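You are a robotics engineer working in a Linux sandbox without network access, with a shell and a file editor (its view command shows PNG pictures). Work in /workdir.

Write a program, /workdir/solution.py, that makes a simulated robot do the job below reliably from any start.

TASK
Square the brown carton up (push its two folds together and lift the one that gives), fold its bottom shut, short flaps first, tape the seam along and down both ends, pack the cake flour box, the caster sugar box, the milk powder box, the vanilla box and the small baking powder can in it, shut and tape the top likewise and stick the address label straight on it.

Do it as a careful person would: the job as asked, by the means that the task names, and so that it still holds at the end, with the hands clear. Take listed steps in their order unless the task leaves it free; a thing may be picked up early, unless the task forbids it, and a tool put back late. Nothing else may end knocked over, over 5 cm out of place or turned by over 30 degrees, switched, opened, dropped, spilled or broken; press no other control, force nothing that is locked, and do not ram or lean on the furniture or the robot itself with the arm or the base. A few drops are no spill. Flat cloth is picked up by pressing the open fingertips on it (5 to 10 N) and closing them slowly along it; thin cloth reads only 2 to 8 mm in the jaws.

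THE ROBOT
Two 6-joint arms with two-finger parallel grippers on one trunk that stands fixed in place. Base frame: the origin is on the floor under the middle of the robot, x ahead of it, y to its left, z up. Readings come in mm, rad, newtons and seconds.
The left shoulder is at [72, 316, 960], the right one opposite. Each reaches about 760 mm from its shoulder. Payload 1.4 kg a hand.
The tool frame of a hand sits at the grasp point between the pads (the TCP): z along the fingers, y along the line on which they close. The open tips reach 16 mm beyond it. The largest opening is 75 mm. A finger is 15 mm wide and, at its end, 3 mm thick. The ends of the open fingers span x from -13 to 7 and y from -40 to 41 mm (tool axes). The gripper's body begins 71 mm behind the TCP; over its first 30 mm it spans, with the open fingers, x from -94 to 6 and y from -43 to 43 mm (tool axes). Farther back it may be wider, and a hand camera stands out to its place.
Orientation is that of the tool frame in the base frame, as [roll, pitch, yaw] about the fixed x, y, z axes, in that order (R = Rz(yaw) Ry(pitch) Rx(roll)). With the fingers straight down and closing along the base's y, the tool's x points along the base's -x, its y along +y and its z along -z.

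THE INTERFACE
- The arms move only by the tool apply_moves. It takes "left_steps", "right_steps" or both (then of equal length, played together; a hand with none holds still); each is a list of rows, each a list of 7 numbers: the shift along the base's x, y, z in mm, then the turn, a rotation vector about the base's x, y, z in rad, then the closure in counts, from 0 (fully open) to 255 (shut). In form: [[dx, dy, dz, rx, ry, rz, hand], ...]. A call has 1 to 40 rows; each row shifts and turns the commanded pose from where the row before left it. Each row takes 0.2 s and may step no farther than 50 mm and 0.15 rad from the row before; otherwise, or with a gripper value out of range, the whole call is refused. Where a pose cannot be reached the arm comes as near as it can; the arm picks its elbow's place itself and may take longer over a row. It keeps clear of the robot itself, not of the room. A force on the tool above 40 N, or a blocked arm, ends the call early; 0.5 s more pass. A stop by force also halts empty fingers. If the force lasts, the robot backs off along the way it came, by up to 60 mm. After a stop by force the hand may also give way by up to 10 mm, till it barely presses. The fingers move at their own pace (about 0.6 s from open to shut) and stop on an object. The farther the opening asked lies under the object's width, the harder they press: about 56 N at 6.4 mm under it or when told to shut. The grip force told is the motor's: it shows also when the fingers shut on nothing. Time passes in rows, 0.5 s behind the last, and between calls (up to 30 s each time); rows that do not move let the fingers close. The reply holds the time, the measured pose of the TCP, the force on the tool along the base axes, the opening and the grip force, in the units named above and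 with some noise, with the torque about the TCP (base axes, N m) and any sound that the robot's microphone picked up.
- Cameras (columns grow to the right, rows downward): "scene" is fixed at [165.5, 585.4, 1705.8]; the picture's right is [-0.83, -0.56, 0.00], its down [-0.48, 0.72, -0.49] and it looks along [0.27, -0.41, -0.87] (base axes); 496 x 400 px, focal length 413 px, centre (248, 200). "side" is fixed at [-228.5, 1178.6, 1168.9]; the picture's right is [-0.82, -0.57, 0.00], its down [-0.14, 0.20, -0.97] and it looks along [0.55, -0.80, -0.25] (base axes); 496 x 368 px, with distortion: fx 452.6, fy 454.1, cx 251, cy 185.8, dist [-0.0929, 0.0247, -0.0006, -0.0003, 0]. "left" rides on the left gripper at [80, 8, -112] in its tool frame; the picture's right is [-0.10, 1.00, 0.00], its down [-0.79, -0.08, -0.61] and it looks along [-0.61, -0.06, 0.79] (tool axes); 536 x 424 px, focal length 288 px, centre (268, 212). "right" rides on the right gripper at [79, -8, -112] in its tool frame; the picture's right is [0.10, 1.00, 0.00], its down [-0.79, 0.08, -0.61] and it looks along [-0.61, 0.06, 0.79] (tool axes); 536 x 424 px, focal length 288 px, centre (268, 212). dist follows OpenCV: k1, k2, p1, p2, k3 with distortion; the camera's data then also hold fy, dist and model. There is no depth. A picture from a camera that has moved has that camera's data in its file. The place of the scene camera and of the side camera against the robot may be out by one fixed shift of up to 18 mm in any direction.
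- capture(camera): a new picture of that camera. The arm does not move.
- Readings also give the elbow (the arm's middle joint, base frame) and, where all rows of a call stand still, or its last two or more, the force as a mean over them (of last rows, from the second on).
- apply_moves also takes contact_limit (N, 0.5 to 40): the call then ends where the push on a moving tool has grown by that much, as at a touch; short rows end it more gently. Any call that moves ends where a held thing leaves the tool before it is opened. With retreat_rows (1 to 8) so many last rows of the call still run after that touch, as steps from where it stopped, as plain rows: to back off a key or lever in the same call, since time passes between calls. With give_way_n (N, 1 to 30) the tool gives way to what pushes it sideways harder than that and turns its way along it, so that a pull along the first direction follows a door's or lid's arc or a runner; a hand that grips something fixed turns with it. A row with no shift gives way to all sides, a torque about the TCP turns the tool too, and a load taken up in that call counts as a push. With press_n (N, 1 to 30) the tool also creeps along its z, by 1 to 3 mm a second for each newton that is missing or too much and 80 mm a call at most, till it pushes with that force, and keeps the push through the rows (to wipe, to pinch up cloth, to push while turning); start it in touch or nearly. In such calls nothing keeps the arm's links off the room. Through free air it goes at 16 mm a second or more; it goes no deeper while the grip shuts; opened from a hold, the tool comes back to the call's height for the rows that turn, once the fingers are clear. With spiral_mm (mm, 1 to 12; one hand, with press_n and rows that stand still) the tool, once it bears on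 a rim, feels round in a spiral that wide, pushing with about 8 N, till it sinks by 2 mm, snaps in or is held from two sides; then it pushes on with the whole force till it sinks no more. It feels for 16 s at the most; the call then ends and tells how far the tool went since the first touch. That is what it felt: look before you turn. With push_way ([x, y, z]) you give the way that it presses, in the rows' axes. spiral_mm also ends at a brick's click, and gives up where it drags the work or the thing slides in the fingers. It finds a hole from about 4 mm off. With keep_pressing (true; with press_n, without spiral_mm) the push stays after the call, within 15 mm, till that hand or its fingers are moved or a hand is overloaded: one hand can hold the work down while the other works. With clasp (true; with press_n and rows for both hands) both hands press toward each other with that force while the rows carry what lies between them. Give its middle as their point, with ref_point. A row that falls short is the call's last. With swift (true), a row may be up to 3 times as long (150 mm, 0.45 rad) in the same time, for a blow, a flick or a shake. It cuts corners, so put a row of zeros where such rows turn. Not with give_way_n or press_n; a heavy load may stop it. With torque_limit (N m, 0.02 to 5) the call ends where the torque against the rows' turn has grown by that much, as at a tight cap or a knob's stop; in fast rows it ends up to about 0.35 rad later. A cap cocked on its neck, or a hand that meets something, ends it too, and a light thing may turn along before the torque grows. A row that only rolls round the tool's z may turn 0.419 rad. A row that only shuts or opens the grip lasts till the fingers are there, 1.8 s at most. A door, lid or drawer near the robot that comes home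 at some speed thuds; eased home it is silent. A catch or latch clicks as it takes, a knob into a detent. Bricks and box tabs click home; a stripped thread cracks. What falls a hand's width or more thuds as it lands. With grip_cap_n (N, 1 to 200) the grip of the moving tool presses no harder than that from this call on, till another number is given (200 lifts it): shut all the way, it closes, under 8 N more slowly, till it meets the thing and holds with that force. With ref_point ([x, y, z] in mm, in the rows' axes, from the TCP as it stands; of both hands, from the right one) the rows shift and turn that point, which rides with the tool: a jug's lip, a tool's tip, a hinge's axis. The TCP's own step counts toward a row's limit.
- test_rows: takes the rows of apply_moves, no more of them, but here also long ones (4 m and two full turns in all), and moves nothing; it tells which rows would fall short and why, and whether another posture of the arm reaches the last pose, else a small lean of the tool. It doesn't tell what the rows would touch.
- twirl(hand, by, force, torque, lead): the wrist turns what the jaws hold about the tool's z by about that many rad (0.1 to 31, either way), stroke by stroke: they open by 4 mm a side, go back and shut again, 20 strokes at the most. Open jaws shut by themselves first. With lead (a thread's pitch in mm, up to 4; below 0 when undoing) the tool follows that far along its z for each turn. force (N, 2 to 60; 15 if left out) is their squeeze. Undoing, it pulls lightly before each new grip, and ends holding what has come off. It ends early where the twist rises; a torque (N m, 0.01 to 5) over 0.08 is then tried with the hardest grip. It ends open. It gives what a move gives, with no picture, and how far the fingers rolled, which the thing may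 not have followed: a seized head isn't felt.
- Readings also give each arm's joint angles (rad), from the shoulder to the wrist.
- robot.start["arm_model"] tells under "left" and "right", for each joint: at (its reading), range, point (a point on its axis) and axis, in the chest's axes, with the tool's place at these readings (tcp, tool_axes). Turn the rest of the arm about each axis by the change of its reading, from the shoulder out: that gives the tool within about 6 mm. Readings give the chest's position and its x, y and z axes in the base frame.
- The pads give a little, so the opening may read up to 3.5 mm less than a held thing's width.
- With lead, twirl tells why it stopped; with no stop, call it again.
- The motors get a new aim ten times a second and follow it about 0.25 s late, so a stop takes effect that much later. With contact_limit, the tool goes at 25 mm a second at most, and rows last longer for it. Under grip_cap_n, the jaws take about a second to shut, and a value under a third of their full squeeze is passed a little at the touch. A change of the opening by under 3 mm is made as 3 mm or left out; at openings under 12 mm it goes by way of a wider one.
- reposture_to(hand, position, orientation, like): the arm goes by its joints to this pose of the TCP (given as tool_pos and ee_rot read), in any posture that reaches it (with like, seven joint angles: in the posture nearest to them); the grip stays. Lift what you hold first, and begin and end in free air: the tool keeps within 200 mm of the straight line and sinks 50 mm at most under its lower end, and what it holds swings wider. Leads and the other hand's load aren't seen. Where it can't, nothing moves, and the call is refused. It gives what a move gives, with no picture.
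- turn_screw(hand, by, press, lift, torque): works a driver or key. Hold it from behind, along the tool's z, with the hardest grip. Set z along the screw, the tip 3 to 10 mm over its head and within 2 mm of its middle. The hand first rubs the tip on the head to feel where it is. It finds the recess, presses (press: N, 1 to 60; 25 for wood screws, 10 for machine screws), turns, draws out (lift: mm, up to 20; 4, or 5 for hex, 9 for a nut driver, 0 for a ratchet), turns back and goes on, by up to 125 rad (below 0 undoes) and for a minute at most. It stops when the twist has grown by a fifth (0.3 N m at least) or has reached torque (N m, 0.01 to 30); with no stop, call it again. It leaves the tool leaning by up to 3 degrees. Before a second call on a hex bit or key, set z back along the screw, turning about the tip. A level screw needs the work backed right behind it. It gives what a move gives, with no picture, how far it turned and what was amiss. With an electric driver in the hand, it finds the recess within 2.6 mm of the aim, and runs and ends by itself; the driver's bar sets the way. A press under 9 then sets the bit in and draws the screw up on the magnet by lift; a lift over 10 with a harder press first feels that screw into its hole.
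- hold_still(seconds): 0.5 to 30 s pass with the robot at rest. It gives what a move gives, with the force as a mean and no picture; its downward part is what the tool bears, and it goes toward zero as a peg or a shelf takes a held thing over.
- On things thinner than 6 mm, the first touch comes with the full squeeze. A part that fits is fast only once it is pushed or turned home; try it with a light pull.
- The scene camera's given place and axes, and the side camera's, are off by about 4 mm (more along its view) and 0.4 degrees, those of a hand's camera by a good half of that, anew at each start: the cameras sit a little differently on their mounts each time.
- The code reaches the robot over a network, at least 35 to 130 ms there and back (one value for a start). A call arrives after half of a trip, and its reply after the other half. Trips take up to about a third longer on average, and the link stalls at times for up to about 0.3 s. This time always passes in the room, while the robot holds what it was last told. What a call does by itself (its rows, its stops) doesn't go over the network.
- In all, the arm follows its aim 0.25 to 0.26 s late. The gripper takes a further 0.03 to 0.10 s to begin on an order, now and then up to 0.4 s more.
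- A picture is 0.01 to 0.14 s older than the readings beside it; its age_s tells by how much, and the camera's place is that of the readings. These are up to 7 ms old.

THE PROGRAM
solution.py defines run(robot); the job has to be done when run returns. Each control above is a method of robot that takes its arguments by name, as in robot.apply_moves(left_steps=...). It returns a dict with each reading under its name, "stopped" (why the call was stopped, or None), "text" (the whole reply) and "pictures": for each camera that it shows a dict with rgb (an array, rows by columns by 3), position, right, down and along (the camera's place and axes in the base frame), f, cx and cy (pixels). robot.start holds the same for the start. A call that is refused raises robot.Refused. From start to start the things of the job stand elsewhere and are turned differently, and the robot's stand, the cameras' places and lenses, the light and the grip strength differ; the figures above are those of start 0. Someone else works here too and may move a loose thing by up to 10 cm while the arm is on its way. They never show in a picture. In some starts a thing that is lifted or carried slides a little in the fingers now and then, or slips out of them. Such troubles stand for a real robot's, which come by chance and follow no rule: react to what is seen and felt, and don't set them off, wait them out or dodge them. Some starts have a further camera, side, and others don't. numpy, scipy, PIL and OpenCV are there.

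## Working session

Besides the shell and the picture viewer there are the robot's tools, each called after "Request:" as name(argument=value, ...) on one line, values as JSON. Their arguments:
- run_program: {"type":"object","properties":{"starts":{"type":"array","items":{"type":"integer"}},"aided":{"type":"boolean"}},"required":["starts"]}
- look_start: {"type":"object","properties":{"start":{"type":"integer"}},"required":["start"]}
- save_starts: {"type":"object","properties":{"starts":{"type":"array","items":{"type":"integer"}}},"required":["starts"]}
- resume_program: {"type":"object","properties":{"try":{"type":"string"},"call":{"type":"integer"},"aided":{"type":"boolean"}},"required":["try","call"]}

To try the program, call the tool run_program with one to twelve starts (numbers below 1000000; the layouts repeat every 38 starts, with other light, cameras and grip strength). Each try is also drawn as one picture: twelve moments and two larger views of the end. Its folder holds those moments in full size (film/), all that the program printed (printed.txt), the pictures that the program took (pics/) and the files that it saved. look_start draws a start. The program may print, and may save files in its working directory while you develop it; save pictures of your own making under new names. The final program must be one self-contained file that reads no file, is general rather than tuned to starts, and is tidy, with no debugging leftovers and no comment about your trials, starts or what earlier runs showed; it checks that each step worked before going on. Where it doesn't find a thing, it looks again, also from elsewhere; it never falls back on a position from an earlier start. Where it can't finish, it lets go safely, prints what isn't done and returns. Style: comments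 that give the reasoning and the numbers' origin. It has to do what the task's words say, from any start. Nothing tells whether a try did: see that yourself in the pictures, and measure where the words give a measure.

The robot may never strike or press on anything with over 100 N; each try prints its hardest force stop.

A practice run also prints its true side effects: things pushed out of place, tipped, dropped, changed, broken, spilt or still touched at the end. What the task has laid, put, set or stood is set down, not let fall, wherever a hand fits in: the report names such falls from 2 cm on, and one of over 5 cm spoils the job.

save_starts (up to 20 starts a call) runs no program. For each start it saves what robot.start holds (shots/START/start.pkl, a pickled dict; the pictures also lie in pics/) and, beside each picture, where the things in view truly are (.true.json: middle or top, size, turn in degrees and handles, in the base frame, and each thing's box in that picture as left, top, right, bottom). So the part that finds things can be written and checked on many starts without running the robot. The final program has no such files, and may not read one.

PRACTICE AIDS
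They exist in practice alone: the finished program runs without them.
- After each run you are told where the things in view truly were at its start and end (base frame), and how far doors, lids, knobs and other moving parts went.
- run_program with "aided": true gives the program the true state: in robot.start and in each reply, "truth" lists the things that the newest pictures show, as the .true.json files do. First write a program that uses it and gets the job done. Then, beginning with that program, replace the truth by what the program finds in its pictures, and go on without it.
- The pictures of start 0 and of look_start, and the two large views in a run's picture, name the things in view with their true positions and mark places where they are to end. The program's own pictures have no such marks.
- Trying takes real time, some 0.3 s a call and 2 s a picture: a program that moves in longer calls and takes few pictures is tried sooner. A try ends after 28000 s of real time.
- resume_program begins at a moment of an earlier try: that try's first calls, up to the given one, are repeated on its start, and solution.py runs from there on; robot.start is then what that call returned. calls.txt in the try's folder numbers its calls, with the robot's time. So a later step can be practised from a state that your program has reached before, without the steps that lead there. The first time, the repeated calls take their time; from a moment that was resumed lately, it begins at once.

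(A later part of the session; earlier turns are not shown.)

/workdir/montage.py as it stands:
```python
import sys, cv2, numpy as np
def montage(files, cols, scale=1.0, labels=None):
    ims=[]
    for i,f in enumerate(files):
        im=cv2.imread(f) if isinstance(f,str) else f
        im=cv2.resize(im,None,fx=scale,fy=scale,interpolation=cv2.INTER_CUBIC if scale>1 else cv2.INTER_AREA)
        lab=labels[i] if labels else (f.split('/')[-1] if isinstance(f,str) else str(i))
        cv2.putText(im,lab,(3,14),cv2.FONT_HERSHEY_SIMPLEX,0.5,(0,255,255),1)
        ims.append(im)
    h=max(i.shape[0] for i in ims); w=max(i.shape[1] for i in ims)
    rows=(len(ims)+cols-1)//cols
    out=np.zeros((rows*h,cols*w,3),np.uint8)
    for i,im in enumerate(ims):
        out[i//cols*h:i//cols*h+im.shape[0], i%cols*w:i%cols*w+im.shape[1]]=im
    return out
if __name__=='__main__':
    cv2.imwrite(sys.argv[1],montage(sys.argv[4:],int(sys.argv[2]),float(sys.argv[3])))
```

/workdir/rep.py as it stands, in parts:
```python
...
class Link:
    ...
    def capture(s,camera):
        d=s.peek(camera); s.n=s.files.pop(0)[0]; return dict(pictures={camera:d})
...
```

View /workdir/v/a.png

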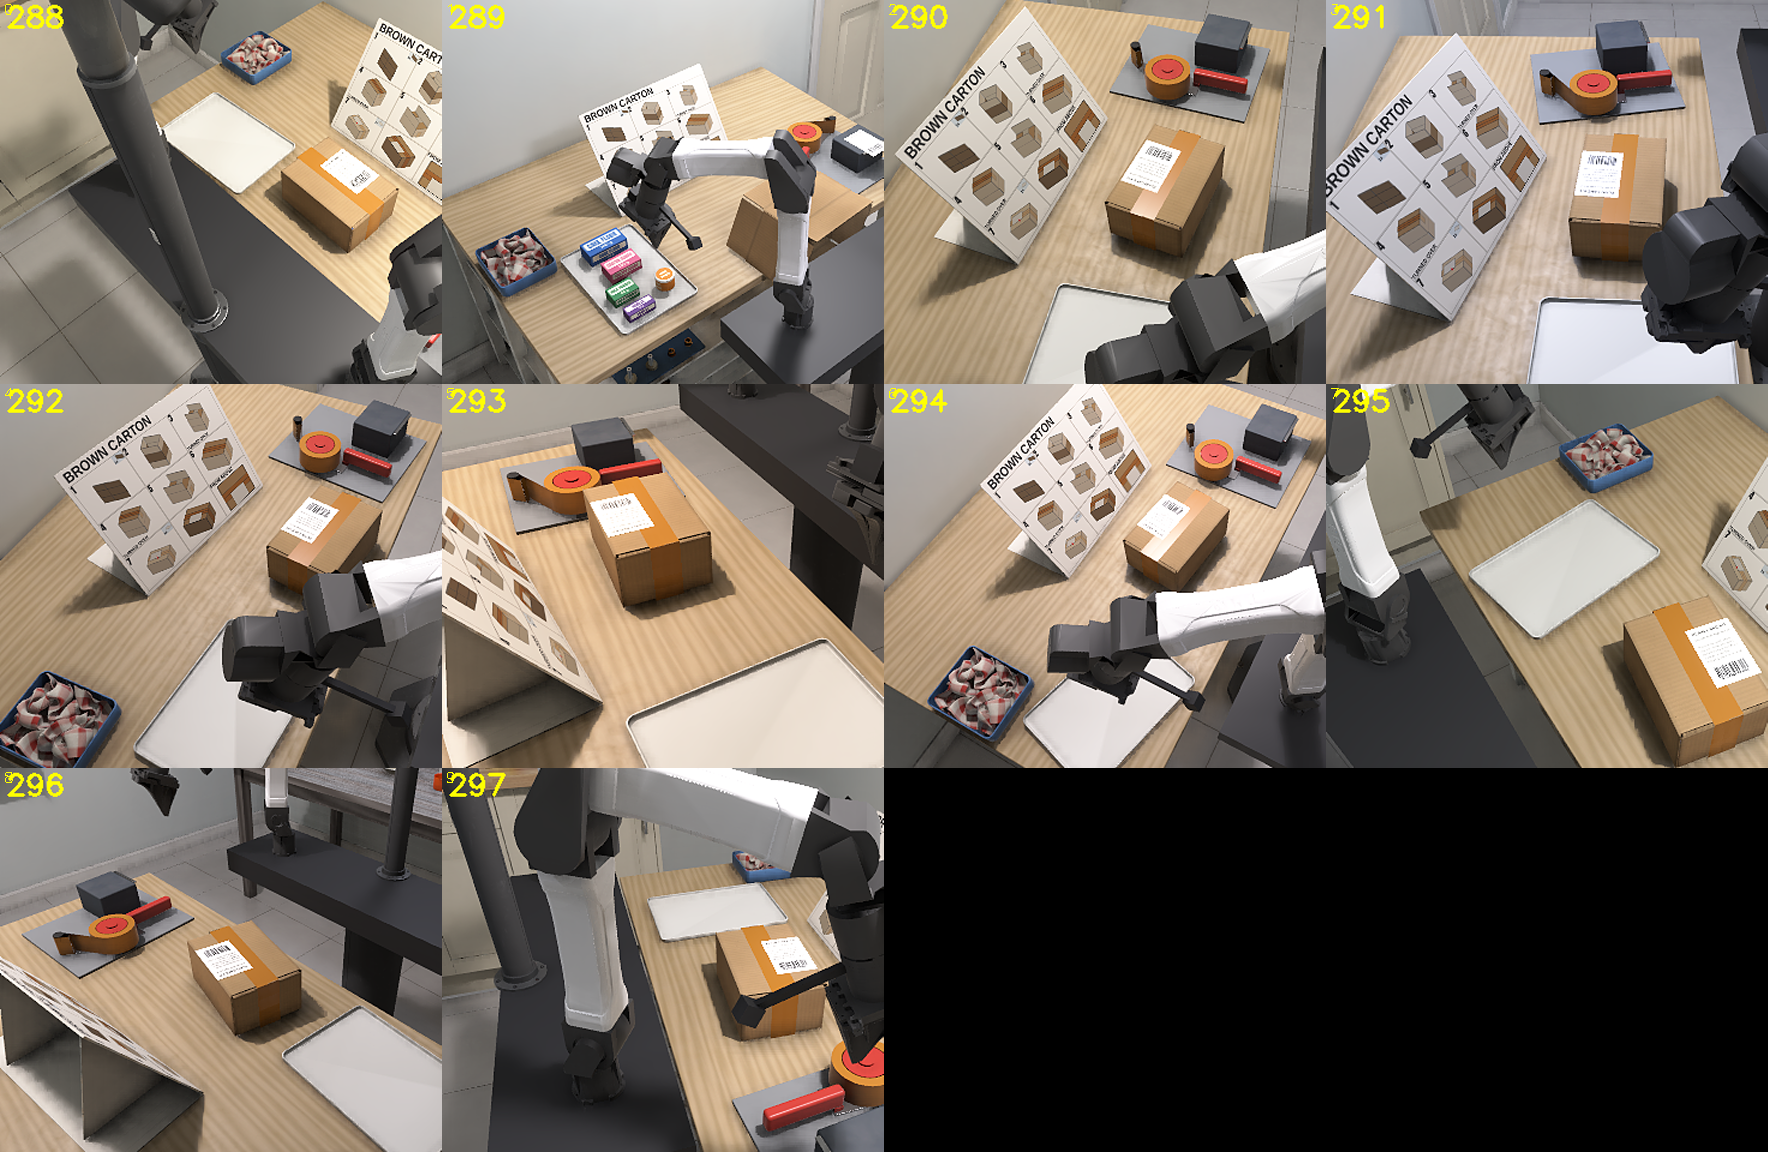

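```bash
cd /workdir && cat runs/105_start289/printed.txt; sed -n 70,135p runs/105_start289/calls.txt | cut -c1-200; cat peek.py
```

```text
While trying to stand the carton up: the carton is not to be seen.
While trying to stand the carton up: the fingers cannot get at a long flap.
While trying to stand the carton up: the fingers cannot get at a long flap.
While trying to stand the carton up: the fingers cannot get at a long flap.
While trying to stand the carton up: the fingers cannot get at a long flap.
While trying to stand the carton up: the fingers cannot get at a long flap.
Stopped: could not stand the carton up. Not done: standing it up, folding the bottom shut, taping the bottom, turning the carton over, packing, folding the top shut, taping the top, sticking the label on, putting the tape gun back.
70 132.7 s apply_moves
71 140.2 s apply_moves
72 141.2 s apply_moves
73 142.7 s apply_moves
74 143.9 s apply_moves
75 147.0 s apply_moves
76 159.6 s hold_still
77 163.1 s apply_moves
78 166.1 s apply_moves
79 167.7 s apply_moves
80 167.7 s capture
81 167.8 s capture
82 183.4 s apply_moves
83 184.4 s apply_moves
84 185.3 s apply_moves
85 185.4 s capture
86 187.1 s apply_moves
87 190.0 s apply_moves
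88 194.6 s apply_moves
89 196.9 s apply_moves
90 198.3 s apply_moves
91 199.6 s apply_moves
92 201.0 s apply_moves
93 202.7 s apply_moves
94 207.2 s apply_moves
95 208.9 s apply_moves
96 209.0 s capture
97 209.0 s capture
98 218.6 s apply_moves
99 219.3 s apply_moves
100 219.4 s capture
101 219.4 s capture
102 236.3 s apply_moves
103 237.0 s apply_moves
104 237.1 s capture
105 237.1 s capture
106 268.1 s apply_moves
107 270.7 s apply_moves
108 271.4 s apply_moves
109 271.5 s capture
110 271.5 s capture
111 281.8 s apply_moves
112 282.5 s apply_moves
113 282.6 s capture
114 282.6 s capture
115 301.7 s apply_moves
116 302.4 s apply_moves
117 302.4 s capture
118 302.5 s capture
119 333.4 s apply_moves
120 336.5 s apply_moves
121 337.2 s apply_moves
122 337.3 s capture
123 337.3 s capture
124 343.3 s apply_moves
125 344.1 s apply_moves
126 344.1 s capture
127 344.1 s capture
128 350.6 s apply_moves
129 353.5 s apply_moves
130 354.2 s apply_moves
131 354.3 s capture
132 354.3 s capture
133 360.4 s apply_moves
134 361.1 s apply_moves
135 361.2 s capture
import numpy as np
def run(robot):
    s=robot.start
    for h in ('left','right'): print(h,s[h+'_tool_pos'],s[h+'_contact_force'],s[h+'_grip_width'])
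    for c in ('scene','side','left','right'):
        try: r=robot.capture(camera=c)
        except Exception: continue
        if c=='scene':
            for t in r.get('truth',[]):
                if 'wall' in t['name'] or t['name']=='brown carton': print(t['name'],t.get('centre'),t.get('now'),t.get('yaw'),t.get('tilt'))
```

```bash
cd /workdir && cat src/h_erect.py
```

```text
# ----------------------------------------------------------------------------------------------
# From the flat carton to one that stands square with its bottom up.
# ----------------------------------------------------------------------------------------------
# A flat fold opens only if it is pushed at its hinge, between the two layers. With the hands leant by
# 35 degrees, the upper corner of the fingertips is there when the lower one is on the table: at the
# left fold with shut jaws, at the right one, which hovers 5 mm, with the jaws 7 mm open. Once the
# carton has been bent, that fold's height is not known well enough: it is then taken between the
# fingers, against the lower one, with the upper one on top. As (opening, the hinge in tool axes):
AT_HINGE, CAGED = {LEFT: (0, TOE - 3 * Y), RIGHT: (7, TOE + 6.5 * Y)}, (28, TOE - vec(0, 9.5, 14))
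CREEP = 10    # seconds in which a crease that is held gives all that it will; it then keeps 0.6 of its angle


def fold_hold(carton, hand):
    return CAGED if hand == RIGHT and carton.skew > FLAT else AT_HINGE[hand]


def fold_push(carton, hand, p, tilt):
    return with_point(p, rot(carton.away, -SIDE[hand] * 35) @ pointing(tilt, azimuth(carton.away)), fold_hold(carton, hand)[1])


def lying(carton, skew):
    """The carton risen to this skew, with its near wall still where it lies on the table."""
    risen = carton.but(skew=skew)
    return risen.at(risen.p + carton.wall(NEAR)[0] - risen.wall(NEAR)[0], risen.R)


def fold(carton, hand, offset):
    """A point on the left or right fold, so far from its middle away from the robot."""
    return carton.wall(NEAR if hand == LEFT else FAR)[0] + SIDE[hand] * LONG / 2 * carton.along + offset * carton.away


def chord(carton):
    """The fingertips' corners are blunt: in touch with both folds they read 6 mm less than the folds lie apart."""
    return np.linalg.norm(fold(carton, LEFT, 0) - fold(carton, RIGHT, 0)) - 6


def roof_press(carton, skew, tilt, height):
    """The left fingertip on the wall that is uppermost, 70 mm from the right fold."""
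    p = fold(lying(carton, skew), RIGHT, 0) + 70 * carton.along + (CARD + height) * Z
    return with_point(p, leaning(LEFT, carton.along, 18, tilt), TOE + 3 * Y)


def straining(hand, pose, force):
    """The pose that is commanded for the hand to push its fold with this force: the robot keeps that, too, off its body."""
    q = joints_for(hand, *pose)[0]
    return pose_at(hand, q + torques(hand, q, force, TOE) / STIFFNESS)


def opening(carton, offset, *tilts):
    """Over the folds, at them, pushing them, and with the right one raised."""
    def stage(skew, gap=0.0, height=0.0):
        spots = (fold(lying(carton, skew), hand, offset) + s * gap * carton.along + height * Z for hand, s in SIDE.items())
        return {hand: fold_push(carton, hand, spot, tilt) for hand, spot, tilt in zip(SIDE, spots, tilts)}

    stages = [stage(carton.skew, 6), stage(carton.skew, 35, 48), stage(45), stage(100)]
    return stages + [{hand: straining(hand, pose, -SIDE[hand] * 12 * carton.along) for hand, pose in stages[0].items()}]


SQUARE = Work(opening, (-25, -10, -38), (33, 21, 44), (33, 21, 44), touches=("table",))
OVERFOLD = Work(lambda carton, tilt: [{LEFT: roof_press(carton, skew, tilt, height)} for skew, height in ((95, 40), (138, 0))],
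                (12, 22, 32))


def open_folds(job):
    """Push the folds together, and lead the right one up along its arc."""
    carton, (offset, *tilts) = job.carton, job.choose(SQUARE)
    along, flat = carton.along, carton.skew < 8

    def pose(hand, p):
        return fold_push(carton, hand, p, tilts[hand == RIGHT])

    def tip(hand):
        return job.arm[hand].point(job.arm[hand].touch)

    def span():
        return np.linalg.norm(tip(LEFT) - tip(RIGHT))

    def go(left, *rights, force=0.0, speed=60):
        for hand, arm in job.arm.items():
            # Under the push the left wrist would buckle, and lift its fingertip off the hinge, unless it bore on the table.
            arm.push = -force * (SIDE[hand] * unit(left - rights[-1]) + 0.2 * (hand == LEFT) * Z)
        job.lead_both(*({LEFT: pose(LEFT, left), RIGHT: pose(RIGHT, p)} for p in rights), speed=speed, wait=1)

    left = fold(carton, LEFT, offset) + 5 * along
    right = fold(carton, RIGHT, offset) - (17 if carton.skew > FLAT else 7) * along - 1.3 * Z
    for hand, arm in job.arm.items():
        width, arm.touch = fold_hold(carton, hand)
        arm.grip = jaws(width)
    job.approach({LEFT: pose(LEFT, left + 60 * Z), RIGHT: pose(RIGHT, right + 60 * Z)})
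    go(left + 18 * Z, right + 18 * Z)
    job.settle(*SIDE, tries=2)
    # Touching the table tells its height better than pictures do. The left hand stays on it as a stop.
    go(left - 4 * Z, right - 4 * Z * flat, speed=40)
    # The right one creeps straight up to its fold, and hops where its rubber jams on the table; what stops a hop is the fold.
    floor, jams = tip(RIGHT)[2], 0
    for _ in range(14):
        here, missing = tip(RIGHT), span() - chord(carton)
        ground, high = vec(*right[:2], floor) + (here - right) @ along * along, here[2] > floor + 2.2
        if high:
            way = [ground - 3 * Z + min(missing - 1, 0) * along]
        elif missing > (2.5 if jams < 2 else 8):
            way = [ground + 5 * Z - along] * bool(jams) + [ground + 2 * bool(jams) * Z + min(missing + 4, 9) * along]
        else:
            break
        job.lead(RIGHT, *(pose(RIGHT, p) for p in way), speed=30, wait=1)
        jams = 0 if (tip(RIGHT) - here) @ along >= 2 else jams + (not high)
    left, right = tip(LEFT), vec(*tip(RIGHT)[:2], floor)
    for force, sink in ((4, 3), (9, 2)) if flat else ():
        go(left - 3 * Z, right - sink * Z, force=force)
        require(abs(span() - chord(carton)) < 8, "the fingers are not on the folds")
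    left, right, closed = tip(LEFT) - 5 * Z, tip(RIGHT), span()
    hinge = right - WIDE * (Z * sind(carton.skew) - along * cosd(carton.skew))
    skew = carton.skew
    # The creases resist with 0.45 N m. Nearly flat, that takes 20 N, for want of leverage; then less and less.
    for goal, force in ((4, 15), (9, 20), (16, 17), (24, 12), (45, 6), (70, 3), (100, 3)):
        if goal > skew:
            angles = np.linspace(skew, goal, 2 + int((goal - skew) / 12))[1:]
            go(left, *(hinge + WIDE * (Z * sind(angle) - along * cosd(angle)) for angle in angles), force=force)
            skew = goal
            # The fold may run well ahead of its aim, or behind it: the fingertip's height tells how far it has come.
            risen = lying(carton, np.degrees(np.arcsin(np.clip((tip(RIGHT) - hinge)[2] / WIDE, sind(FLAT), 1))))
            job.note(CARTON, risen)
            if flat and goal <= 45:
                gained, due = closed - span(), chord(carton) - chord(risen)
                require(gained < due + 20, "a finger slipped off its fold")
                if goal >= 24 and gained < due / 2 - 1:
                    # The carton is coming up flat, like a board: it is laid down again.
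                    go(left, right, force=9)
                    job.note(CARTON, carton)
                    raise Trouble("the fold did not give")
    carton = lying(carton, 100)
    job.note(CARTON, carton.at(carton.p + along * ((tip(RIGHT) - fold(carton, RIGHT, 0)) @ along), carton.R))


def square_up(job):
    """Open the carton, and bend it on to its stop at 135 degrees, from where it springs back to square."""
    for _ in range(3):
        if job.carton.skew < 8 and not job.suits(OPENING_UP, job.carton):
            drag_flat(job, OPENING_UP)
    (tilt,) = job.choose(OVERFOLD)
    open_folds(job)
    carton, left, right = job.carton, job.arm[LEFT], job.arm[RIGHT]
    left.push = 0 * Z
    job.shift(LEFT, 35 * carton.along + 48 * Z)
    job.travel({LEFT: roof_press(carton, 100, tilt, 30)}, wait=1)
    job.settle(LEFT, tries=1)
    left.touch = TOE
    job.lead(LEFT, roof_press(carton, 100, tilt, 0), (*roof_press(carton, 100, tilt, -4), -2.5 * Z), speed=50, wait=1)
    right.push = 0 * Z
    job.lead(RIGHT, shifted(right.aim, 10 * Z - 25 * carton.along), shifted(right.aim, 40 * Z - 70 * carton.along))
    job.lead(LEFT, *(roof_press(carton, skew, tilt, -5.5) for skew in np.linspace(105, 138, 6)), speed=60, wait=1)
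    job.pause(CREEP + 2)
    job.lead(LEFT, *((*roof_press(carton, skew, tilt, height), 0 * Z) for skew, height in
                     ((130, -4), (122, -3), (115, -3), (108, -2), (101, -1), (95, 0), (95, 40))), speed=70)
    require(is_square(find_lying(job, 92)), "the carton sprang back out of square")


def is_square(carton):
    return abs(carton.skew - 90) < 9


def find_lying(job, skew):
    """The skew of a carton that is nearly flat is found to within 1.5 degrees."""
    carton = job.locate(CARTON, *(lying(job.carton, guess) for guess in (skew, FLAT, 7, 20, 40, 60, 78, 92, 108)))
    job.note(CARTON, carton.but(skew=FLAT) if carton.skew < FLAT + 1.5 else carton)
    return job.carton


# Carrying the carton by a long flap, as (pitch, share of the way, gap to the table). An edge that dragged
# along the seam would shear the carton, so that part of the way, and the turn, come last.
LANDING = (1, 26), (1, 3), (1, -1)
RAISING = [(0, 0, 0), (11, 0, 0), (22, 0, 0), (38, 0, 3), (55, 0.35, 14), (72, 0.75, 24), *((90, *stage) for stage in LANDING)]
HOISTING = [(0, 0, 0), (0, 0, 10), (0, 0, 26), *((0, *stage) for stage in LANDING)]
SAG = 4    # degrees by which the carton's weight bends the flap that it hangs from


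def pinching(states, wall, lean, aside, bends):
    """Stages that lead the carton through (state, flap's bend) pairs, with the way onto its flap before and off it after."""
    def stage(k, off=False):
        # Off the flap, the fingertips clear its edge by 10 to 20 mm. Leant more, the hand needs less reach upward.
        (state, bent), above = states[k], off and states[k][0].stands
        return {LEFT: flap_pinch(state, wall, state.flaps[UP, wall] + bent, 52 if above else lean, aside + 25 * above,
                                 59 + 45 * off + 11 * above, bends[k]), CARTON: state}

    return [stage(0, True), *map(stage, range(len(states))), stage(-1, True)]


def carrying(carton, goal, wall, lean, aside, bend=0.0):
    """Stages that stand the carton at the goal. If it lies, it is taken by its roof's flap.

    The hand cannot lie level so near the robot: it begins steeper by bend degrees, and the flap bends that much.
    """
    turn, way = azimuth(goal.along) - azimuth(carton.along), goal.p - carton.p
    across, plan, states = way @ carton.away * carton.away, HOISTING if carton.stands else RAISING, []
    for pitch, share, gap in plan:
        R = rot(Z, share ** 3 * turn) @ rot(carton.along, pitch) @ carton.R
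        states.append((carton.at(carton.p + share * across + share ** 3 * (way - across), R).resting(gap), -SAG * (gap > 0)))
    return pinching(states, wall, lean, aside, [max(bend - pitch, 0) for pitch, _, _ in plan])


def shearing(carton, wall, lean, aside):
    """Stages that square the standing carton: bent in, the flap presses the opposite edge down while its own wall is moved."""
    square = carton.but(skew=92.0)
    square = square.at(square.p + carton.wall(OPPOSITE[wall])[0] - square.wall(OPPOSITE[wall])[0], square.R)
    return pinching([(carton, 0), (carton, 10), (square, 10), (square, 0)], wall, lean, aside, [0] * 4)


STANDING_PINCHES = list(product((NEAR, FAR), (34, 20), (-20, 20)))
LYING_PINCHES = [(FAR, lean, aside, bend) for bend in (22, 32, 40) for aside in (-20, -55, 20) for lean in (34, 22, 44)]
PICK_UP = Work(lambda carton, pinch: pinching([(lying(carton, 90), 0)], *pinch[:3], pinch[3:])[:2], LYING_PINCHES)
OPENING_UP = [SQUARE, OVERFOLD, PICK_UP]
SHEAR = Work(lambda carton, pinch: shearing(carton, *pinch), STANDING_PINCHES)


def handle(job, work, state):
    """Pinch a long flap, take the carton through the stages of this work, and let go."""
    stages, arm, lies = work.stages(state, *job.choose(work, state)), job.arm[LEFT], not job.carton.stands
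    before, first, *way, landing, last, after = (stage[LEFT] for stage in stages)
    arm.grip, arm.touch = jaws(44), 0 * Z
    job.approach({LEFT: before})
    job.lead(LEFT, first, speed=70, wait=1)
    arm.grip = SHUT
    if lies:
        job.lead(LEFT, *(shifted(first, height * Z) for height in (0, 4, 10, 16)), way.pop(0), way.pop(0), speed=80, wait=1)
    else:
        job.grip({LEFT: SHUT}, wait=5)
    require(1 < arm.width < 6, "the fingers missed the flap")
    job.note(CARTON, stages[-1][CARTON].resting())
    job.lead(LEFT, *way, speed=100, wait=2)
    job.lead(LEFT, landing, last, speed=30, wait=2)
    job.catch_up([LEFT], Z)
    job.grip({LEFT: jaws(40)}, wait=3)
    job.lead(LEFT, after, wait=1)
    job.locate(CARTON)


def carry(job, works, later):
    """Stand the carton, whether it lies or stands, where these works can be done, and if it can be the later ones too."""
    carton = job.carton
    pinches = [pinch for pinch in (STANDING_PINCHES if carton.stands else LYING_PINCHES)
               if job.ease(carrying(carton, carton, *pinch)[:2]) > 0]
    require(pinches, "the fingers cannot get at a long flap")
    way = Work(lambda goal, pinch: carrying(carton, goal, *pinch), pinches)
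    upright = Carton(carton.p, np.column_stack([carton.along, -carton.away, Z])).resting()
    handle(job, way, job.standing_place([*works, way], later, upright))


def flat_press(carton, hand, tilt, out, offset, height):
    """A fingertip on the flat carton, so far out along the seam and offset away from the robot."""
    p = carton.p * [1, 1, 0] + SIDE[hand] * out * carton.along + offset * carton.away + (TABLE + 8 + height) * Z
    return touching(p, Z, leaning(hand, carton.along, min(out / 4.4, 25), tilt))


def dragging(goal):
    return Work(lambda carton, out, offset, tilt: [{hand: flat_press(state, hand, tilt, out, offset, height) for hand in SIDE}
                                                   for state in (carton, goal) for height in (0, 40)],
                (140, 110, 88), (-15, 25), (20, 32, 44), touches=("table",))


def drag_flat(job, works):
    """Drag the flat carton by two fingertips to where these works can be done."""
    carton = job.carton
    rim = np.array([(x, y, 0, 0.0) for x, y in product(np.linspace(-185, 185, 13), np.linspace(-125, 125, 9))
                    if abs(x) > 180 or abs(y) > 120])

    def gap(state):
        axes = np.column_stack([state.along, -state.away, Z])
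        return job.room.clearance(carried(rim, vec(*state.p[:2], TABLE + 4), axes), but=(CARTON, "table"))

    places, heading = [], azimuth(carton.along)
    for dx, dy, turn in product(range(-75, 76, 15), range(-60, 61, 12), range(-28, 29, 7)):
        state = carton.put(carton.p[0] + dx, carton.p[1] + dy, heading + turn)
        if gap(state) > 4 and gap(carton.put(*(state.p + carton.p)[:2] / 2, heading + turn / 2)) > min(4, gap(carton)) - 2:
            places.append((state, (np.hypot(dx, dy) + 2 * abs(turn)) / 1500 + np.exp((job.table_edge + 100 - state.p[0]) / 8)))
    goal = job.best_place(works, places)
    require(goal, "there is no place on the table where the carton can be opened")
    if distance(goal.pose, carton.pose) < 1:
        return
    out, offset, tilt = job.choose(dragging(goal))

    def stage(state, height, force):
        # The card slides on the table at 0.3 of the load; the rubber tips hold on it at more.
        drag = 0.3 * force * (state is goal) * (goal.p - carton.p) / (np.linalg.norm(goal.p - carton.p) + 10)
        return {hand: (*flat_press(state, hand, tilt, out, offset, height), drag - force * Z) for hand in SIDE}

    for arm in job.arm.values():
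        arm.grip, arm.touch = SHUT, TIP
    job.approach({hand: flat_press(carton, hand, tilt, out, offset, 40) for hand in SIDE})
    job.lead_both(stage(carton, 0, 0), stage(carton, -3, 3), speed=40, wait=1)
    job.lead_both(stage(goal, -3, 3), speed=40, wait=2)
    job.catch_up(SIDE, X + Y)
    job.relax()
    job.lead_both({hand: shifted(arm.aim, 40 * Z) for hand, arm in job.arm.items()}, speed=80)
    job.note(CARTON, goal)
    find_lying(job, carton.skew)
```

```bash
cd /workdir && cat src/z_run.py src/g_job.py
```

```text
# ----------------------------------------------------------------------------------------------
# The job from beginning to end.
# ----------------------------------------------------------------------------------------------
def get_gun_ready(job):
    move_gun(job, "turn the tape gun", lambda: gun_resting_place(job))


def erect_carton(job):
    job.attempt("square the carton up", lambda: square_up(job), lambda: find_lying(job, job.carton.skew),
                lambda: is_square(job.carton), tries=9)


def stand_carton(job):
    lay = job.carton
    job.attempt("stand the carton up", lambda: carry(job, [], shutting(job)),
                lambda: job.locate(CARTON, job.carton, lay), lambda: job.carton.stands)


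def shut_bottom(job):
    fold_shut(job, 166)


def tape_bottom(job):
    tape_seam(job, [CLASP])


def set_upright(job):
    job.attempt("turn the carton over", lambda: turn_over(job), lambda: find_rolled(job), lambda: UP not in job.carton.taped)


def shut_top(job):
    fold_shut(job, 140)


def tape_top(job):
    tape_seam(job, [])


def put_gun_back(job):
    move_gun(job, "put the tape gun back", lambda: job.gun_home)


STEPS = [("finding the things", look_round), ("readying the tape gun", get_gun_ready), ("squaring the carton up", erect_carton),
         ("standing it up", stand_carton), ("folding the bottom shut", shut_bottom), ("taping the bottom", tape_bottom),
         ("turning the carton over", set_upright), ("packing", pack_goods), ("folding the top shut", shut_top),
         ("taping the top", tape_top), ("sticking the label on", stick_label), ("putting the tape gun back", put_gun_back)]


def run(robot):
    job = Job(robot)
    for k, (_, step) in enumerate(STEPS):
        try:
            step(job)
        except Trouble as trouble:
            print(f"Stopped: {trouble}. Not done: {', '.join(name for name, _ in STEPS[k:])}.")
            break
    job.withdraw()
    with suppress(Trouble):
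        job.travel(PARKED)
# ----------------------------------------------------------------------------------------------
# The job's footing: what is known of the things, where to look from, and where the work is easiest.
# ----------------------------------------------------------------------------------------------
CARTON, TAPE_GUN, ADDRESS, LABEL_FEEDER = "carton", "tape gun", "address label", "label feeder"
PARKED = {hand: (vec(330, 470 * s, 990), pointing(20, 10 * s)) for hand, s in SIDE.items()}
EASY = 10.0      # a margin (see Job.ease) that leaves nothing to wish for
ENOUGH = 3.0     # and one that will do
HEADINGS = range(95, 131, 5)    # of the seam: the right hand's gun needs its right end turned from the robot
# Changes to a viewpoint that is out of reach: swing round the target, height (degrees), distance, roll.
VIEW_CHANGES = sorted(product((0, 15, -15, 35, -35), (0, 10, -10, 20), (0, -50, 60, -110), (0, 30, -30)),
                      key=lambda c: abs(c[0]) + abs(c[1]) + abs(c[2]) / 5 + abs(c[3]) / 3)


class Work:
    """Key poses of a piece of work, as stages {hand: pose}, for each of its choices; earlier ones are preferred.

    A stage may name the carton as it then stands, for the hands' bodies to clear. touches names what the fingers may touch.
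    slack is added to the joints' margin where that is not the point.
    """

    def __init__(self, stages, *choices, touches=(), width=8.0, enough=EASY, slack=0.0):
        self.stages, self.choices = stages, list(product(*choices))
        self.touches, self.width, self.enough, self.slack = touches, width, enough, slack


class Job(Robot):
    def __init__(self, link):
        super().__init__(link)
        self.things = {}
        self.table_edge = None
        self.gun_home = None     # where the tape gun lay when it was first touched
        self.gun_rest = None     # and where it lies between the strips
        self.packed = []
        self.doubted = {}        # the things that a close look did not bear out during this step
        self.hold = None         # the pose of what the right hand holds, in its tool axes

    carton = property(lambda self: self.things[CARTON])

    def note(self, name, thing):
        self.things[name], self.room.things[name] = thing, thing.boxes()

    def forget(self, name):
        del self.room.things[name]
        return self.things.pop(name)

    def under_hand(self, hand, thing, hold):
        """Where a thing that has just left the hand is to be looked for."""
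        p, R = self.arm[hand].pose()
        return thing.at(vec(*(p + R @ hold[0])[:2], thing.p[2]), rot(Z, azimuth(R @ hold[1][:, 0])))

    @staticmethod
    def bearing(hand, target):
        """From this side a hand looks at a target most easily."""
        return azimuth(vec(60, 300 * SIDE[hand], 0) - target) + 14

    def viewpoint(self, hand, target, swing, far, height, others):
        """A free pose that has the target 20 degrees off the fingers, in the middle of the picture's clear part."""
        for more_swing, higher, farther, roll in VIEW_CHANGES:
            way = rot(Z, self.bearing(hand, target) + swing + more_swing) @ vec(cosd(height + higher), 0, sind(height + higher))
            pose = with_point(target + (far + farther) * way, frame(-way, x=-Z) @ rot(Z, roll) @ rot(Y, 20),
                              vec(80, 8 * SIDE[hand], -112))
            if self.arm[hand].room(pose) > 0.08:
                if self.room.clearance(arm_balls(hand, joints_for(hand, *pose)[0], 0), others) > 35:
                    return pose
        raise Trouble(f"the {hand} camera finds no place to look from")

    def pictures(self, target, hands, swing=0.0, far=400.0, height=45.0):
        goals = {hand: PARKED[hand] for hand in SIDE if self.arm[hand].held is None}
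        others = None
        for hand in hands:
            goals[hand] = self.viewpoint(hand, target, swing, far, height, others)
            others = self.arm[hand].balls(joints_for(hand, *goals[hand])[0])
        self.travel(goals)
        # Shut jaws hide the least; they are shut only here, where nothing can get between them.
        self.grip({hand: SHUT for hand in hands}, wait=4 if any(self.arm[hand].width > 3 for hand in hands) else 1)
        return [self.look(hand) for hand in hands]

    def locate(self, name, *guesses, hands=SIDE, sides=1):
        """Find a thing where it is expected; failing that, in any of the guessed states round there, from more sides."""
        guesses = guesses or (self.things[name],)
        self.note(name, guesses[0])
        hands, others, views = [hand for hand in hands if self.arm[hand].held is None], bulk_of(self.things, name), []
        for side, (swing, far, wide) in enumerate(((0, 400, 130), (-35, 480, 130), (35, 480, 220)), 1):
            views += self.pictures(guesses[0].p + 20 * Z, hands, swing, far)
            if side < sides:
                continue
            fits = [found(guesses[0], views, others, grid(36, 36, 6), range(-12, 13, 3))]
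            # A thing that has been moved farther may still seem to fit nearby, by some of its edges.
            if fits[0][1] < SURE or side > 1 or self.doubted:
                fits += [found(guess, views, others, grid(wide, wide, 8), range(-48, 49, 4)) for guess in guesses]
            thing, sure = max(fits, key=lambda fit: fit[1])
            if sure >= (SURE if side == 1 else thing.faintest):
                self.note(name, thing)
                return thing
        raise Trouble(f"the {name} is not to be seen")

    def locate_with(self, neighbours, name, *guesses, hands):
        """A thing that is found elsewhere may have been moved with all that stands by it."""
        before = self.things[name]
        if np.linalg.norm(self.locate(name, *guesses, hands=hands).p - before.p) > 15:
            for other in neighbours:
                with suppress(Trouble):
                    self.locate(other, hands=hands)
        return self.things[name]

    def confirm(self, name, *hands):
        """A last look from close by: someone may have moved the thing while the hands were on their way.

        Such a look shows little, so it is not repeated if one from afar has since found the thing at the same place.
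        """
        thing = self.things[name]
        if name not in self.doubted or np.linalg.norm(self.doubted[name].p - thing.p) > 12:
            if not stays(thing, [self.look(hand) for hand in hands], bulk_of(self.things, name)):
                self.doubted[name] = thing
                raise Trouble(f"the {name} is not where it was")

    def approach(self, goals, name=CARTON, still=()):
        """Go to the poses from which a step begins; an idle hand keeps out of the way."""
        self.travel({**PARKED, **goals})
        hands = [hand for hand in goals if hand not in still]
        self.settle(*hands, tries=2)
        self.confirm(name, *hands)

    def bring(self, hand, goal):
        """Take what a hand holds to goal(carton). If the carton has been moved meanwhile, the other hand looks for it."""
        try:
            self.approach({hand: goal(self.carton)})
        except Trouble:
            if self.doubted.get(CARTON) is not self.carton:
                raise
            self.travel({hand: PARKED[hand]})
            self.approach({hand: goal(self.locate(CARTON))})

    def ease(self, stages, touches=(), width=8.0, floor=-np.inf, slack=0.0):
        """The least margin at these stages: in mm to the things, and in hundredths of a radian to the joints' ends."""
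        postures = [{hand: joints_for(hand, *stage[hand][:2], self.arm[hand].offset) for hand in SIDE if hand in stage}
                    for stage in stages]
        least = slack + min(100 * room for posture in postures for _, room in posture.values())
        boxes = self.room.boxes((CARTON, *touches))
        for stage, posture in zip(stages, postures):
            if least <= floor:
                break
            arms = [arm_balls(hand, q, width) for hand, (q, _) in posture.items()]
            balls = np.vstack(arms)
            least = min(least, gaps(balls, boxes).min())
            if len(arms) == 2:
                least = min(least, apartness(*arms) - 20)    # the robot itself keeps its arms some 20 mm apart
            if CARTON in stage:
                # The balls enclose the bodies generously, and a flap gives way.
                least = min(least, gaps(balls[balls[:, 3] > 0], stage[CARTON].boxes()).min() + 8)
        return least

    def best_choice(self, work, thing, floor=-np.inf):
        best = floor, work.choices[0]
        for choice in work.choices:
            ease = self.ease(work.stages(thing, *choice), work.touches, work.width, best[0], work.slack)
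            best = max(best, (ease, choice), key=lambda pair: pair[0])
            if ease >= work.enough:
                break
        return best

    def choose(self, work, thing=None):
        ease, choice = self.best_choice(work, thing or self.carton)
        if ease < -ENOUGH:
            raise Trouble("the hands have no room for the next step")
        return choice

    def suits(self, works, carton):
        return all(self.best_choice(work, carton, 0)[0] >= ENOUGH for work in works)

    def best_place(self, works, places):
        """Of (carton, cost) pairs, the carton that leaves these works the widest margins; None if none will do."""
        best, chosen = np.exp(ENOUGH / 4), None
        for carton, cost in sorted(places, key=lambda place: place[1]):
            for work in works:
                if cost < best:
                    cost += np.exp(-min(self.best_choice(work, carton, -4 * np.log(best - cost))[0], 2 * EASY) / 4)
            if cost < best - 1e-6:
                best, chosen = cost, carton
        return chosen

    def standing_place(self, works, later, carton, headings=HEADINGS):
        """The best place for these works, and if it can be for the later ones too.

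        The erect carton is to stand all on the table, with room to turn: its corners lie 138 mm out.
        """
        places = []
        for x, y in product(range(370, 491, 12), range(-100, 181, 20)):
            gap = self.room.clearance(np.array([[x, y, TABLE + 4, 138]]), but=(CARTON, "table"))
            for heading in headings:
                inside = x - LONG / 2 * abs(cosd(heading)) - WIDE / 2 * sind(heading) - self.table_edge
                way = np.linalg.norm(carton.p[:2] - (x, y)) + 2 * abs(heading - azimuth(carton.along))
                places.append((carton.put(x, y, heading), np.exp(-gap / 8) + np.exp(-(inside + 15) / 8) + way / 3000))
        place = self.best_place([*later, *works], places) or self.best_place(works, places)
        require(place, "there is no place on the table where the arms can do the next step")
        return place

    def back_off(self, arm):
        """Let go of any flap, and leave by whichever way is the freest."""
        if self.room.clearance(arm.balls()) < 25:
            if arm.held is None:
                self.grip({arm.hand: jaws(arm.width + 20 * (arm.grip == SHUT and arm.width > 1))})
            back = -arm.aim[1][:, 2]
            ways = [shifted(arm.aim, far * unit(way)) for far in (70, 40, 15) for way in (back, back + Z, Z)]
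            self.lead(arm.hand, max(ways, key=lambda pose: min(self.room.clearance(arm.balls(joints_for(arm.hand, *pose)[0])),
                                                               1000 * arm.room(pose))), speed=60, wait=1)
        if arm.astray:
            self.restate(arm)

    def withdraw(self):
        """Get both hands free. A move that is cut short on the way is no reason to leave out the others."""
        for move in (self.relax, *(lambda arm=arm: self.back_off(arm) for arm in self.arm.values())):
            for _ in range(2):
                with suppress(Trouble):
                    move()
                    break

    def attempt(self, what, step, look_again=None, done=lambda: False, tries=6):
        """Do a step, which raises Trouble unless it sees its result; after trouble, back off, look and try again.

        Unless told otherwise, it is the carton that is looked for.
        """
        self.doubted = {}
        for count in range(tries + 1):
            try:
                if count:
                    self.withdraw()
                    (look_again or (lambda: self.locate(CARTON, sides=2)))()
                    if done():
                        return None
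                if count < tries:
                    return step()
            except Trouble as trouble:
                print(f"While trying to {what}: {trouble}.")
        raise Trouble(f"could not {what}")


def look_round(job):
    """Calibrate the arms, and find all things on the table."""
    calibration = survey(job)
    seen_by = {hand: [view for view in calibration.views if view.hand == hand] for hand in SIDE}
    middle = [view for view in calibration.views if abs(view.p[1]) < 260]

    def search(name, thing, views, shifts, turns, least=SURE):
        views, others = list(views), bulk_of(job.things, name)
        for swing in (0, -40, 40, None):
            guess, sure = found(thing, views, others, shifts, turns)
            if sure >= least:
                return job.note(name, guess)
            require(swing is not None, f"the {name} is not to be seen")
            views += job.pictures(guess.p if swing else thing.p, [LEFT if thing.p[1] > 0 else RIGHT], swing, 480)

    def search_by_gun(name, thing, right, far, least=SURE):
        gun = job.things[TAPE_GUN]
        guess = thing.at(vec(*(gun.p - right * gun.R[:, 1])[:2], thing.p[2]), gun.R)
        search(name, guess, seen_by[RIGHT], grid(far, far, 6), range(-12, 13, 3), least)

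    rulers = {"leaflet": LEAFLET, CARTON: flat_carton(), "board": BOARD}
    search("leaflet", LEAFLET, middle, grid(160, 180, 8), range(-27, 28, 3))
    search(CARTON, rulers[CARTON], middle, grid(160, 200, 8), range(-36, 37, 3))
    search(TAPE_GUN, GUN, seen_by[RIGHT], grid(170, 170, 8), range(-24, 25, 4))
    # The table's edge can pass for one of the board's, so the board is sought where the gun lies on its left half.
    search_by_gun("board", BOARD, 70, 50, 0.38)
    for name in (FLOUR, SUGAR, MILK, VANILLA):
        rulers[name] = GOODS[name]
        search(name, GOODS[name], seen_by[LEFT], grid(260, 260, 8), range(0, 180, 10))
    calibration.refine(job.things, {name: thing.p[2] for name, thing in rulers.items()})
    for arm in job.arm.values():
        arm.aim = arm.pose()
    for name, thing in job.things.items():
        job.note(name, thing)
    search(CAN, GOODS[CAN], seen_by[LEFT], grid(260, 260, 4), [0])
    search("tray", TRAY, seen_by[LEFT], grid(170, 170, 8), range(0, 180, 4))
    for name, thing in ((TAPE_GUN, GUN), (ADDRESS, LABEL), (LABEL_FEEDER, FEEDER)):
        search_by_gun(name, thing, 70, 130)

    # The table reaches at least as far as the things on it do, but for a corner that may overhang.
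    nearest = min(box.corners()[:, 0].min() for name in (CARTON, "board", "tray") for box in job.things[name].boxes()) + 20
    target = vec(nearest - 50, 0, TABLE)
    views = job.pictures(target, [LEFT], -70, 460) + job.pictures(target, [RIGHT], 42, 460)
    # What shows nearer than 170 mm is the robot's own beam.
    places = np.outer(np.linspace(max(nearest - 150, 170), max(nearest + 10, 170), 41) - TABLE_EDGE.p[0], X)
    edge, sure = found(TABLE_EDGE, views, bulk_of(job.things, None), places, (-2, 0, 2))
    job.table_edge = edge.p[0] if sure >= SURE else nearest
```

```bash
cd /workdir && ls runs/105_start289/pics | grep png | sed -n 40,80p | tr '\n' ' '; cat pics.py
```

```text
137_left.png 138_right.png 142_left.png 143_right.png 148_left.png 149_right.png 152_left.png 153_right.png 158_left.png 159_right.png 162_left.png 163_right.png 167_left.png 168_right.png 172_left.png 173_right.png 177_left.png 178_right.png 181_left.png 182_right.png 187_left.png 188_right.png 191_left.png 192_right.png import sys,cv2,numpy as np,glob
from montage import montage
def show(run,names,cols=4,scale=0.6,f='/workdir/v/a.png'):
    ims=[]
    for n in names:
        for p in sorted(glob.glob(f'/workdir/runs/{run}/pics/{n:03d}_*.png')):
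            im=np.ascontiguousarray(cv2.imread(p)[:330][::-1,::-1]); cv2.putText(im,p.split('/')[-1][:-4],(5,22),0,0.8,(0,255,255),2); ims.append(im)
    cv2.imwrite(f,montage(ims,cols,scale))
if __name__=='__main__': show(sys.argv[1],[int(x) for x in sys.argv[2].split(',')],*(eval(a) for a in sys.argv[3:]))
```

```bash
cd /workdir && OPENBLAS_NUM_THREADS=1 python3 pics.py 105_start289 97,98,103,116,117 3 1.0
```

```text
(no output)
```

View /workdir/v/a.png

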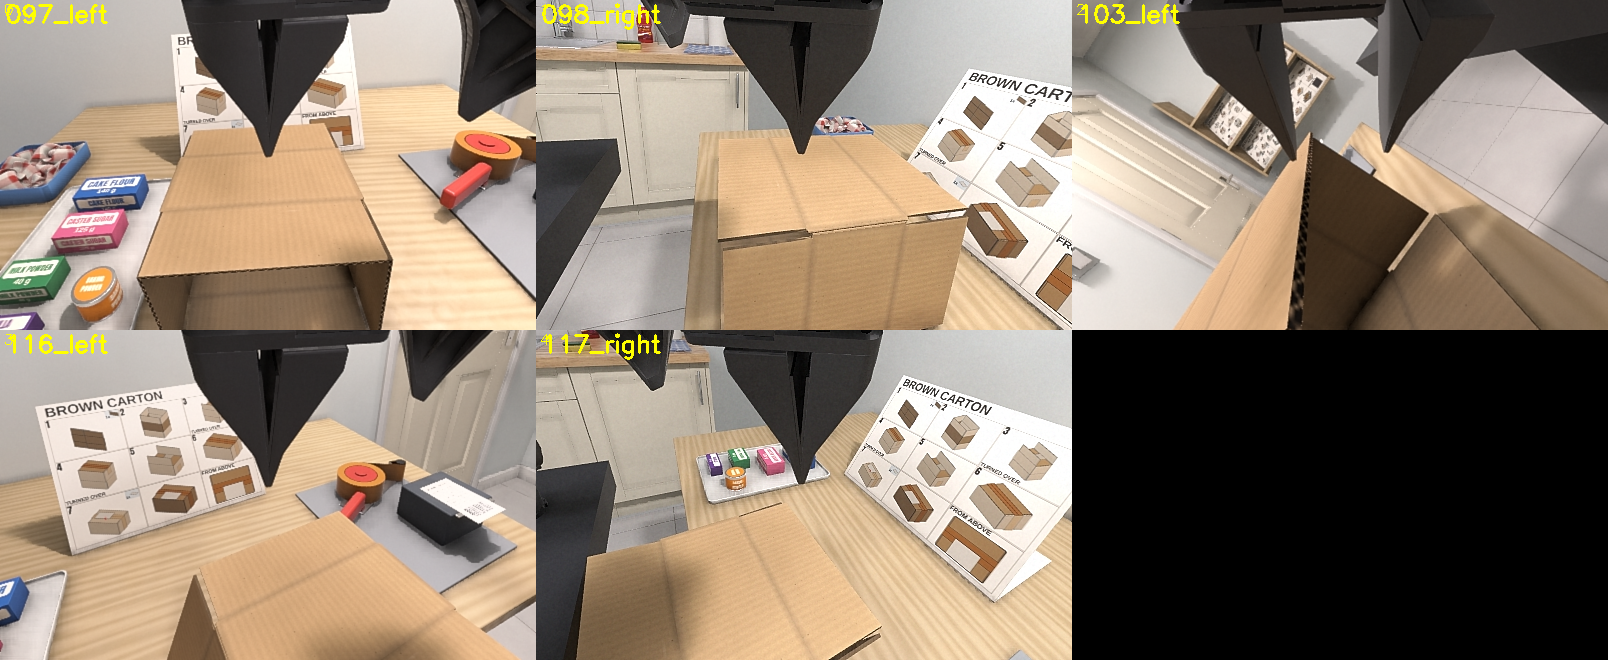

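```bash
cd /workdir && cat > peek.py <<'E'
import numpy as np
def run(robot):
    s=robot.start
    for h in ('left','right'): print(h,s[h+'_tool_pos'],s[h+'_ee_rot'],s[h+'_contact_force'],s[h+'_grip_width'])
    for c in ('scene','side','left','right'):
        try: r=robot.capture(camera=c)
        except Exception: continue
        if c=='scene':
            for t in r.get('truth',[]):
                if 'wall' in t['name'] or t['name']=='brown carton': print(t['name'],t.get('centre'),t.get('now'),t.get('yaw'),t.get('tilt'))
E
cp peek.py solution.py
```

```text
(no output)
```

Request:
resume_program(try="105_start289", call=89, aided=true)

```text
start 289: the program ran to its end; ended at 197 s after 4 calls; force stops 0; side effects: kit carton back bottom is still touched; picture: runs/106_start289/film.png
truly, at the start (base frame, mm): brown carton middle [450.0, 188.0, 742.0], turned -90.0 degrees; cake flour box middle [605.0, 475.0, 764.0], turned -90.0 degrees; brown carton inside top [406.0, 188.0, 818.0], turned -90.0 degrees; caster sugar box middle [520.0, 475.0, 761.0], turned -90.0 degrees; milk powder box middle [443.0, 520.0, 759.0], turned -90.0 degrees; vanilla box middle [375.0, 515.0, 758.0], turned -90.0 degrees; small baking powder can middle [410.0, 417.0, 764.0], turned -90.0 degrees; address label middle [437.0, -339.0, 823.0], turned -87.0 degrees; brown carton back bottom flap middle [362.0, 38.0, 751.0], turned to 0.0 degrees (shut 90.0, open 0.0); brown carton back wall middle [451.0, 38.0, 751.0], turned to 178.0 degrees (shut 90.0, open 0.0); brown carton front bottom flap middle [361.0, 187.0, 742.0], turned to 0.0 degrees (shut 90.0, open 0.0); brown carton left bottom flap middle [365.0, 223.0, 748.0], turned to 0.0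 degrees (shut 90.0, open 0.0); brown carton back top flap middle [540.0, 38.0, 751.0], turned to 0.0 degrees (shut 90.0, open 0.0); brown carton left wall middle [450.0, 223.0, 748.0], turned to 2.0 degrees (shut 90.0, open 0.0); red tape gun middle [519.0, -188.0, 777.0], turned 3.0 degrees; brown carton front top flap middle [539.0, 188.0, 742.0], turned to 0.0 degrees (shut 90.0, open 0.0)
truly, at the end (base frame, mm): brown carton middle [431.0, 151.0, 854.0], turned -63.0 degrees; cake flour box middle [605.0, 475.0, 764.0], turned -90.0 degrees; caster sugar box middle [520.0, 475.0, 761.0], turned -90.0 degrees; milk powder box middle [443.0, 520.0, 759.0], turned -90.0 degrees; vanilla box middle [375.0, 515.0, 758.0], turned -90.0 degrees; small baking powder can middle [410.0, 417.0, 764.0], turned -90.0 degrees; address label middle [437.0, -339.0, 823.0], turned -87.0 degrees; brown carton back bottom flap middle [539.0, 94.0, 989.0], turned to -12.9 degrees (shut 90.0, open 0.0); brown carton right bottom flap middle [515.0, 15.0, 963.0], turned to 0.0 degrees (shut 90.0, open 0.0); brown carton back wall middle [566.0, 103.0, 905.0], turned to 136.1 degrees (shut 90.0, open 0.0); brown carton front bottom flap middle [396.0, 138.0, 935.0], turned to 0.4 degrees (shut 90.0, open 0.0); brown carton left bottom flap middle [415.0, 213.0, 951.0], turned to 1.2 degrees (shut 90.0, open 0.0); brown carton right wall middle [549.0, 27.0, 886.0], turned to 43.9 degrees (shut 90.0, open 0.0); brown carton left wall middle [449.0, 226.0, 874.0], turned to 43.9 degrees (shut 90.0, open 0.0); brown carton back top flap middle [601.0, 115.0, 825.0], turned to 0.0 degrees (shut 90.0, open 0.0); brown carton right top flap middle [582.0, 39.0, 809.0], turned to 0.0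 degrees (shut 90.0, open 0.0)
truly, parts that move: brown carton back bottom flap turns from 90 (shut) to 0 (open) degrees: 0 at the start, -17 to 0.3 on the way, -12.9 at the end; brown carton back wall turns from 90 (shut) to 0 (open) degrees: 178 at the start, 45 to 178 on the way, 136.1 at the end; brown carton front bottom flap turns from 90 (shut) to 0 (open) degrees: 0 at the start, 0 to 0.4 on the way, 0.4 at the end; brown carton left bottom flap turns from 90 (shut) to 0 (open) degrees: 0 at the start, 0 to 9.4 on the way, 1.2 at the end; brown carton back top flap turns from 90 (shut) to 0 (open) degrees: 0 at the start, 0 to 0 on the way, 0 at the end; brown carton left wall turns from 90 (shut) to 0 (open) degrees: 2 at the start, 2 to 135 on the way, 43.9 at the end; brown carton front top flap turns from 90 (shut) to 0 (open) degrees: 0 at the start, 0 to 12.1 on the way, 12.1 at the end; brown carton left top flap turns from 90 (shut) to 0 (open) degrees: 0 at the start, -6.5 to 0 on the way, -6.5 at the end
left [523.6, 112.7, 1023.7] [2.756, 0.883, 1.723] [5.7, -1.4, 8.2] 2.7
right [346.5, -477.0, 994.4] [-3.061, 0.403, 3.096] [2.6, -0.2, 1.8] 0.0
brown carton [431.0, 151.0, 855.0] None -63.0 66
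brown carton back wall [566.0, 102.0, 906.0] 136.2 None None
brown carton right wall [549.0, 27.0, 886.0] 43.8 None None
brown carton left wall [449.0, 226.0, 874.0] 43.8 None None
```

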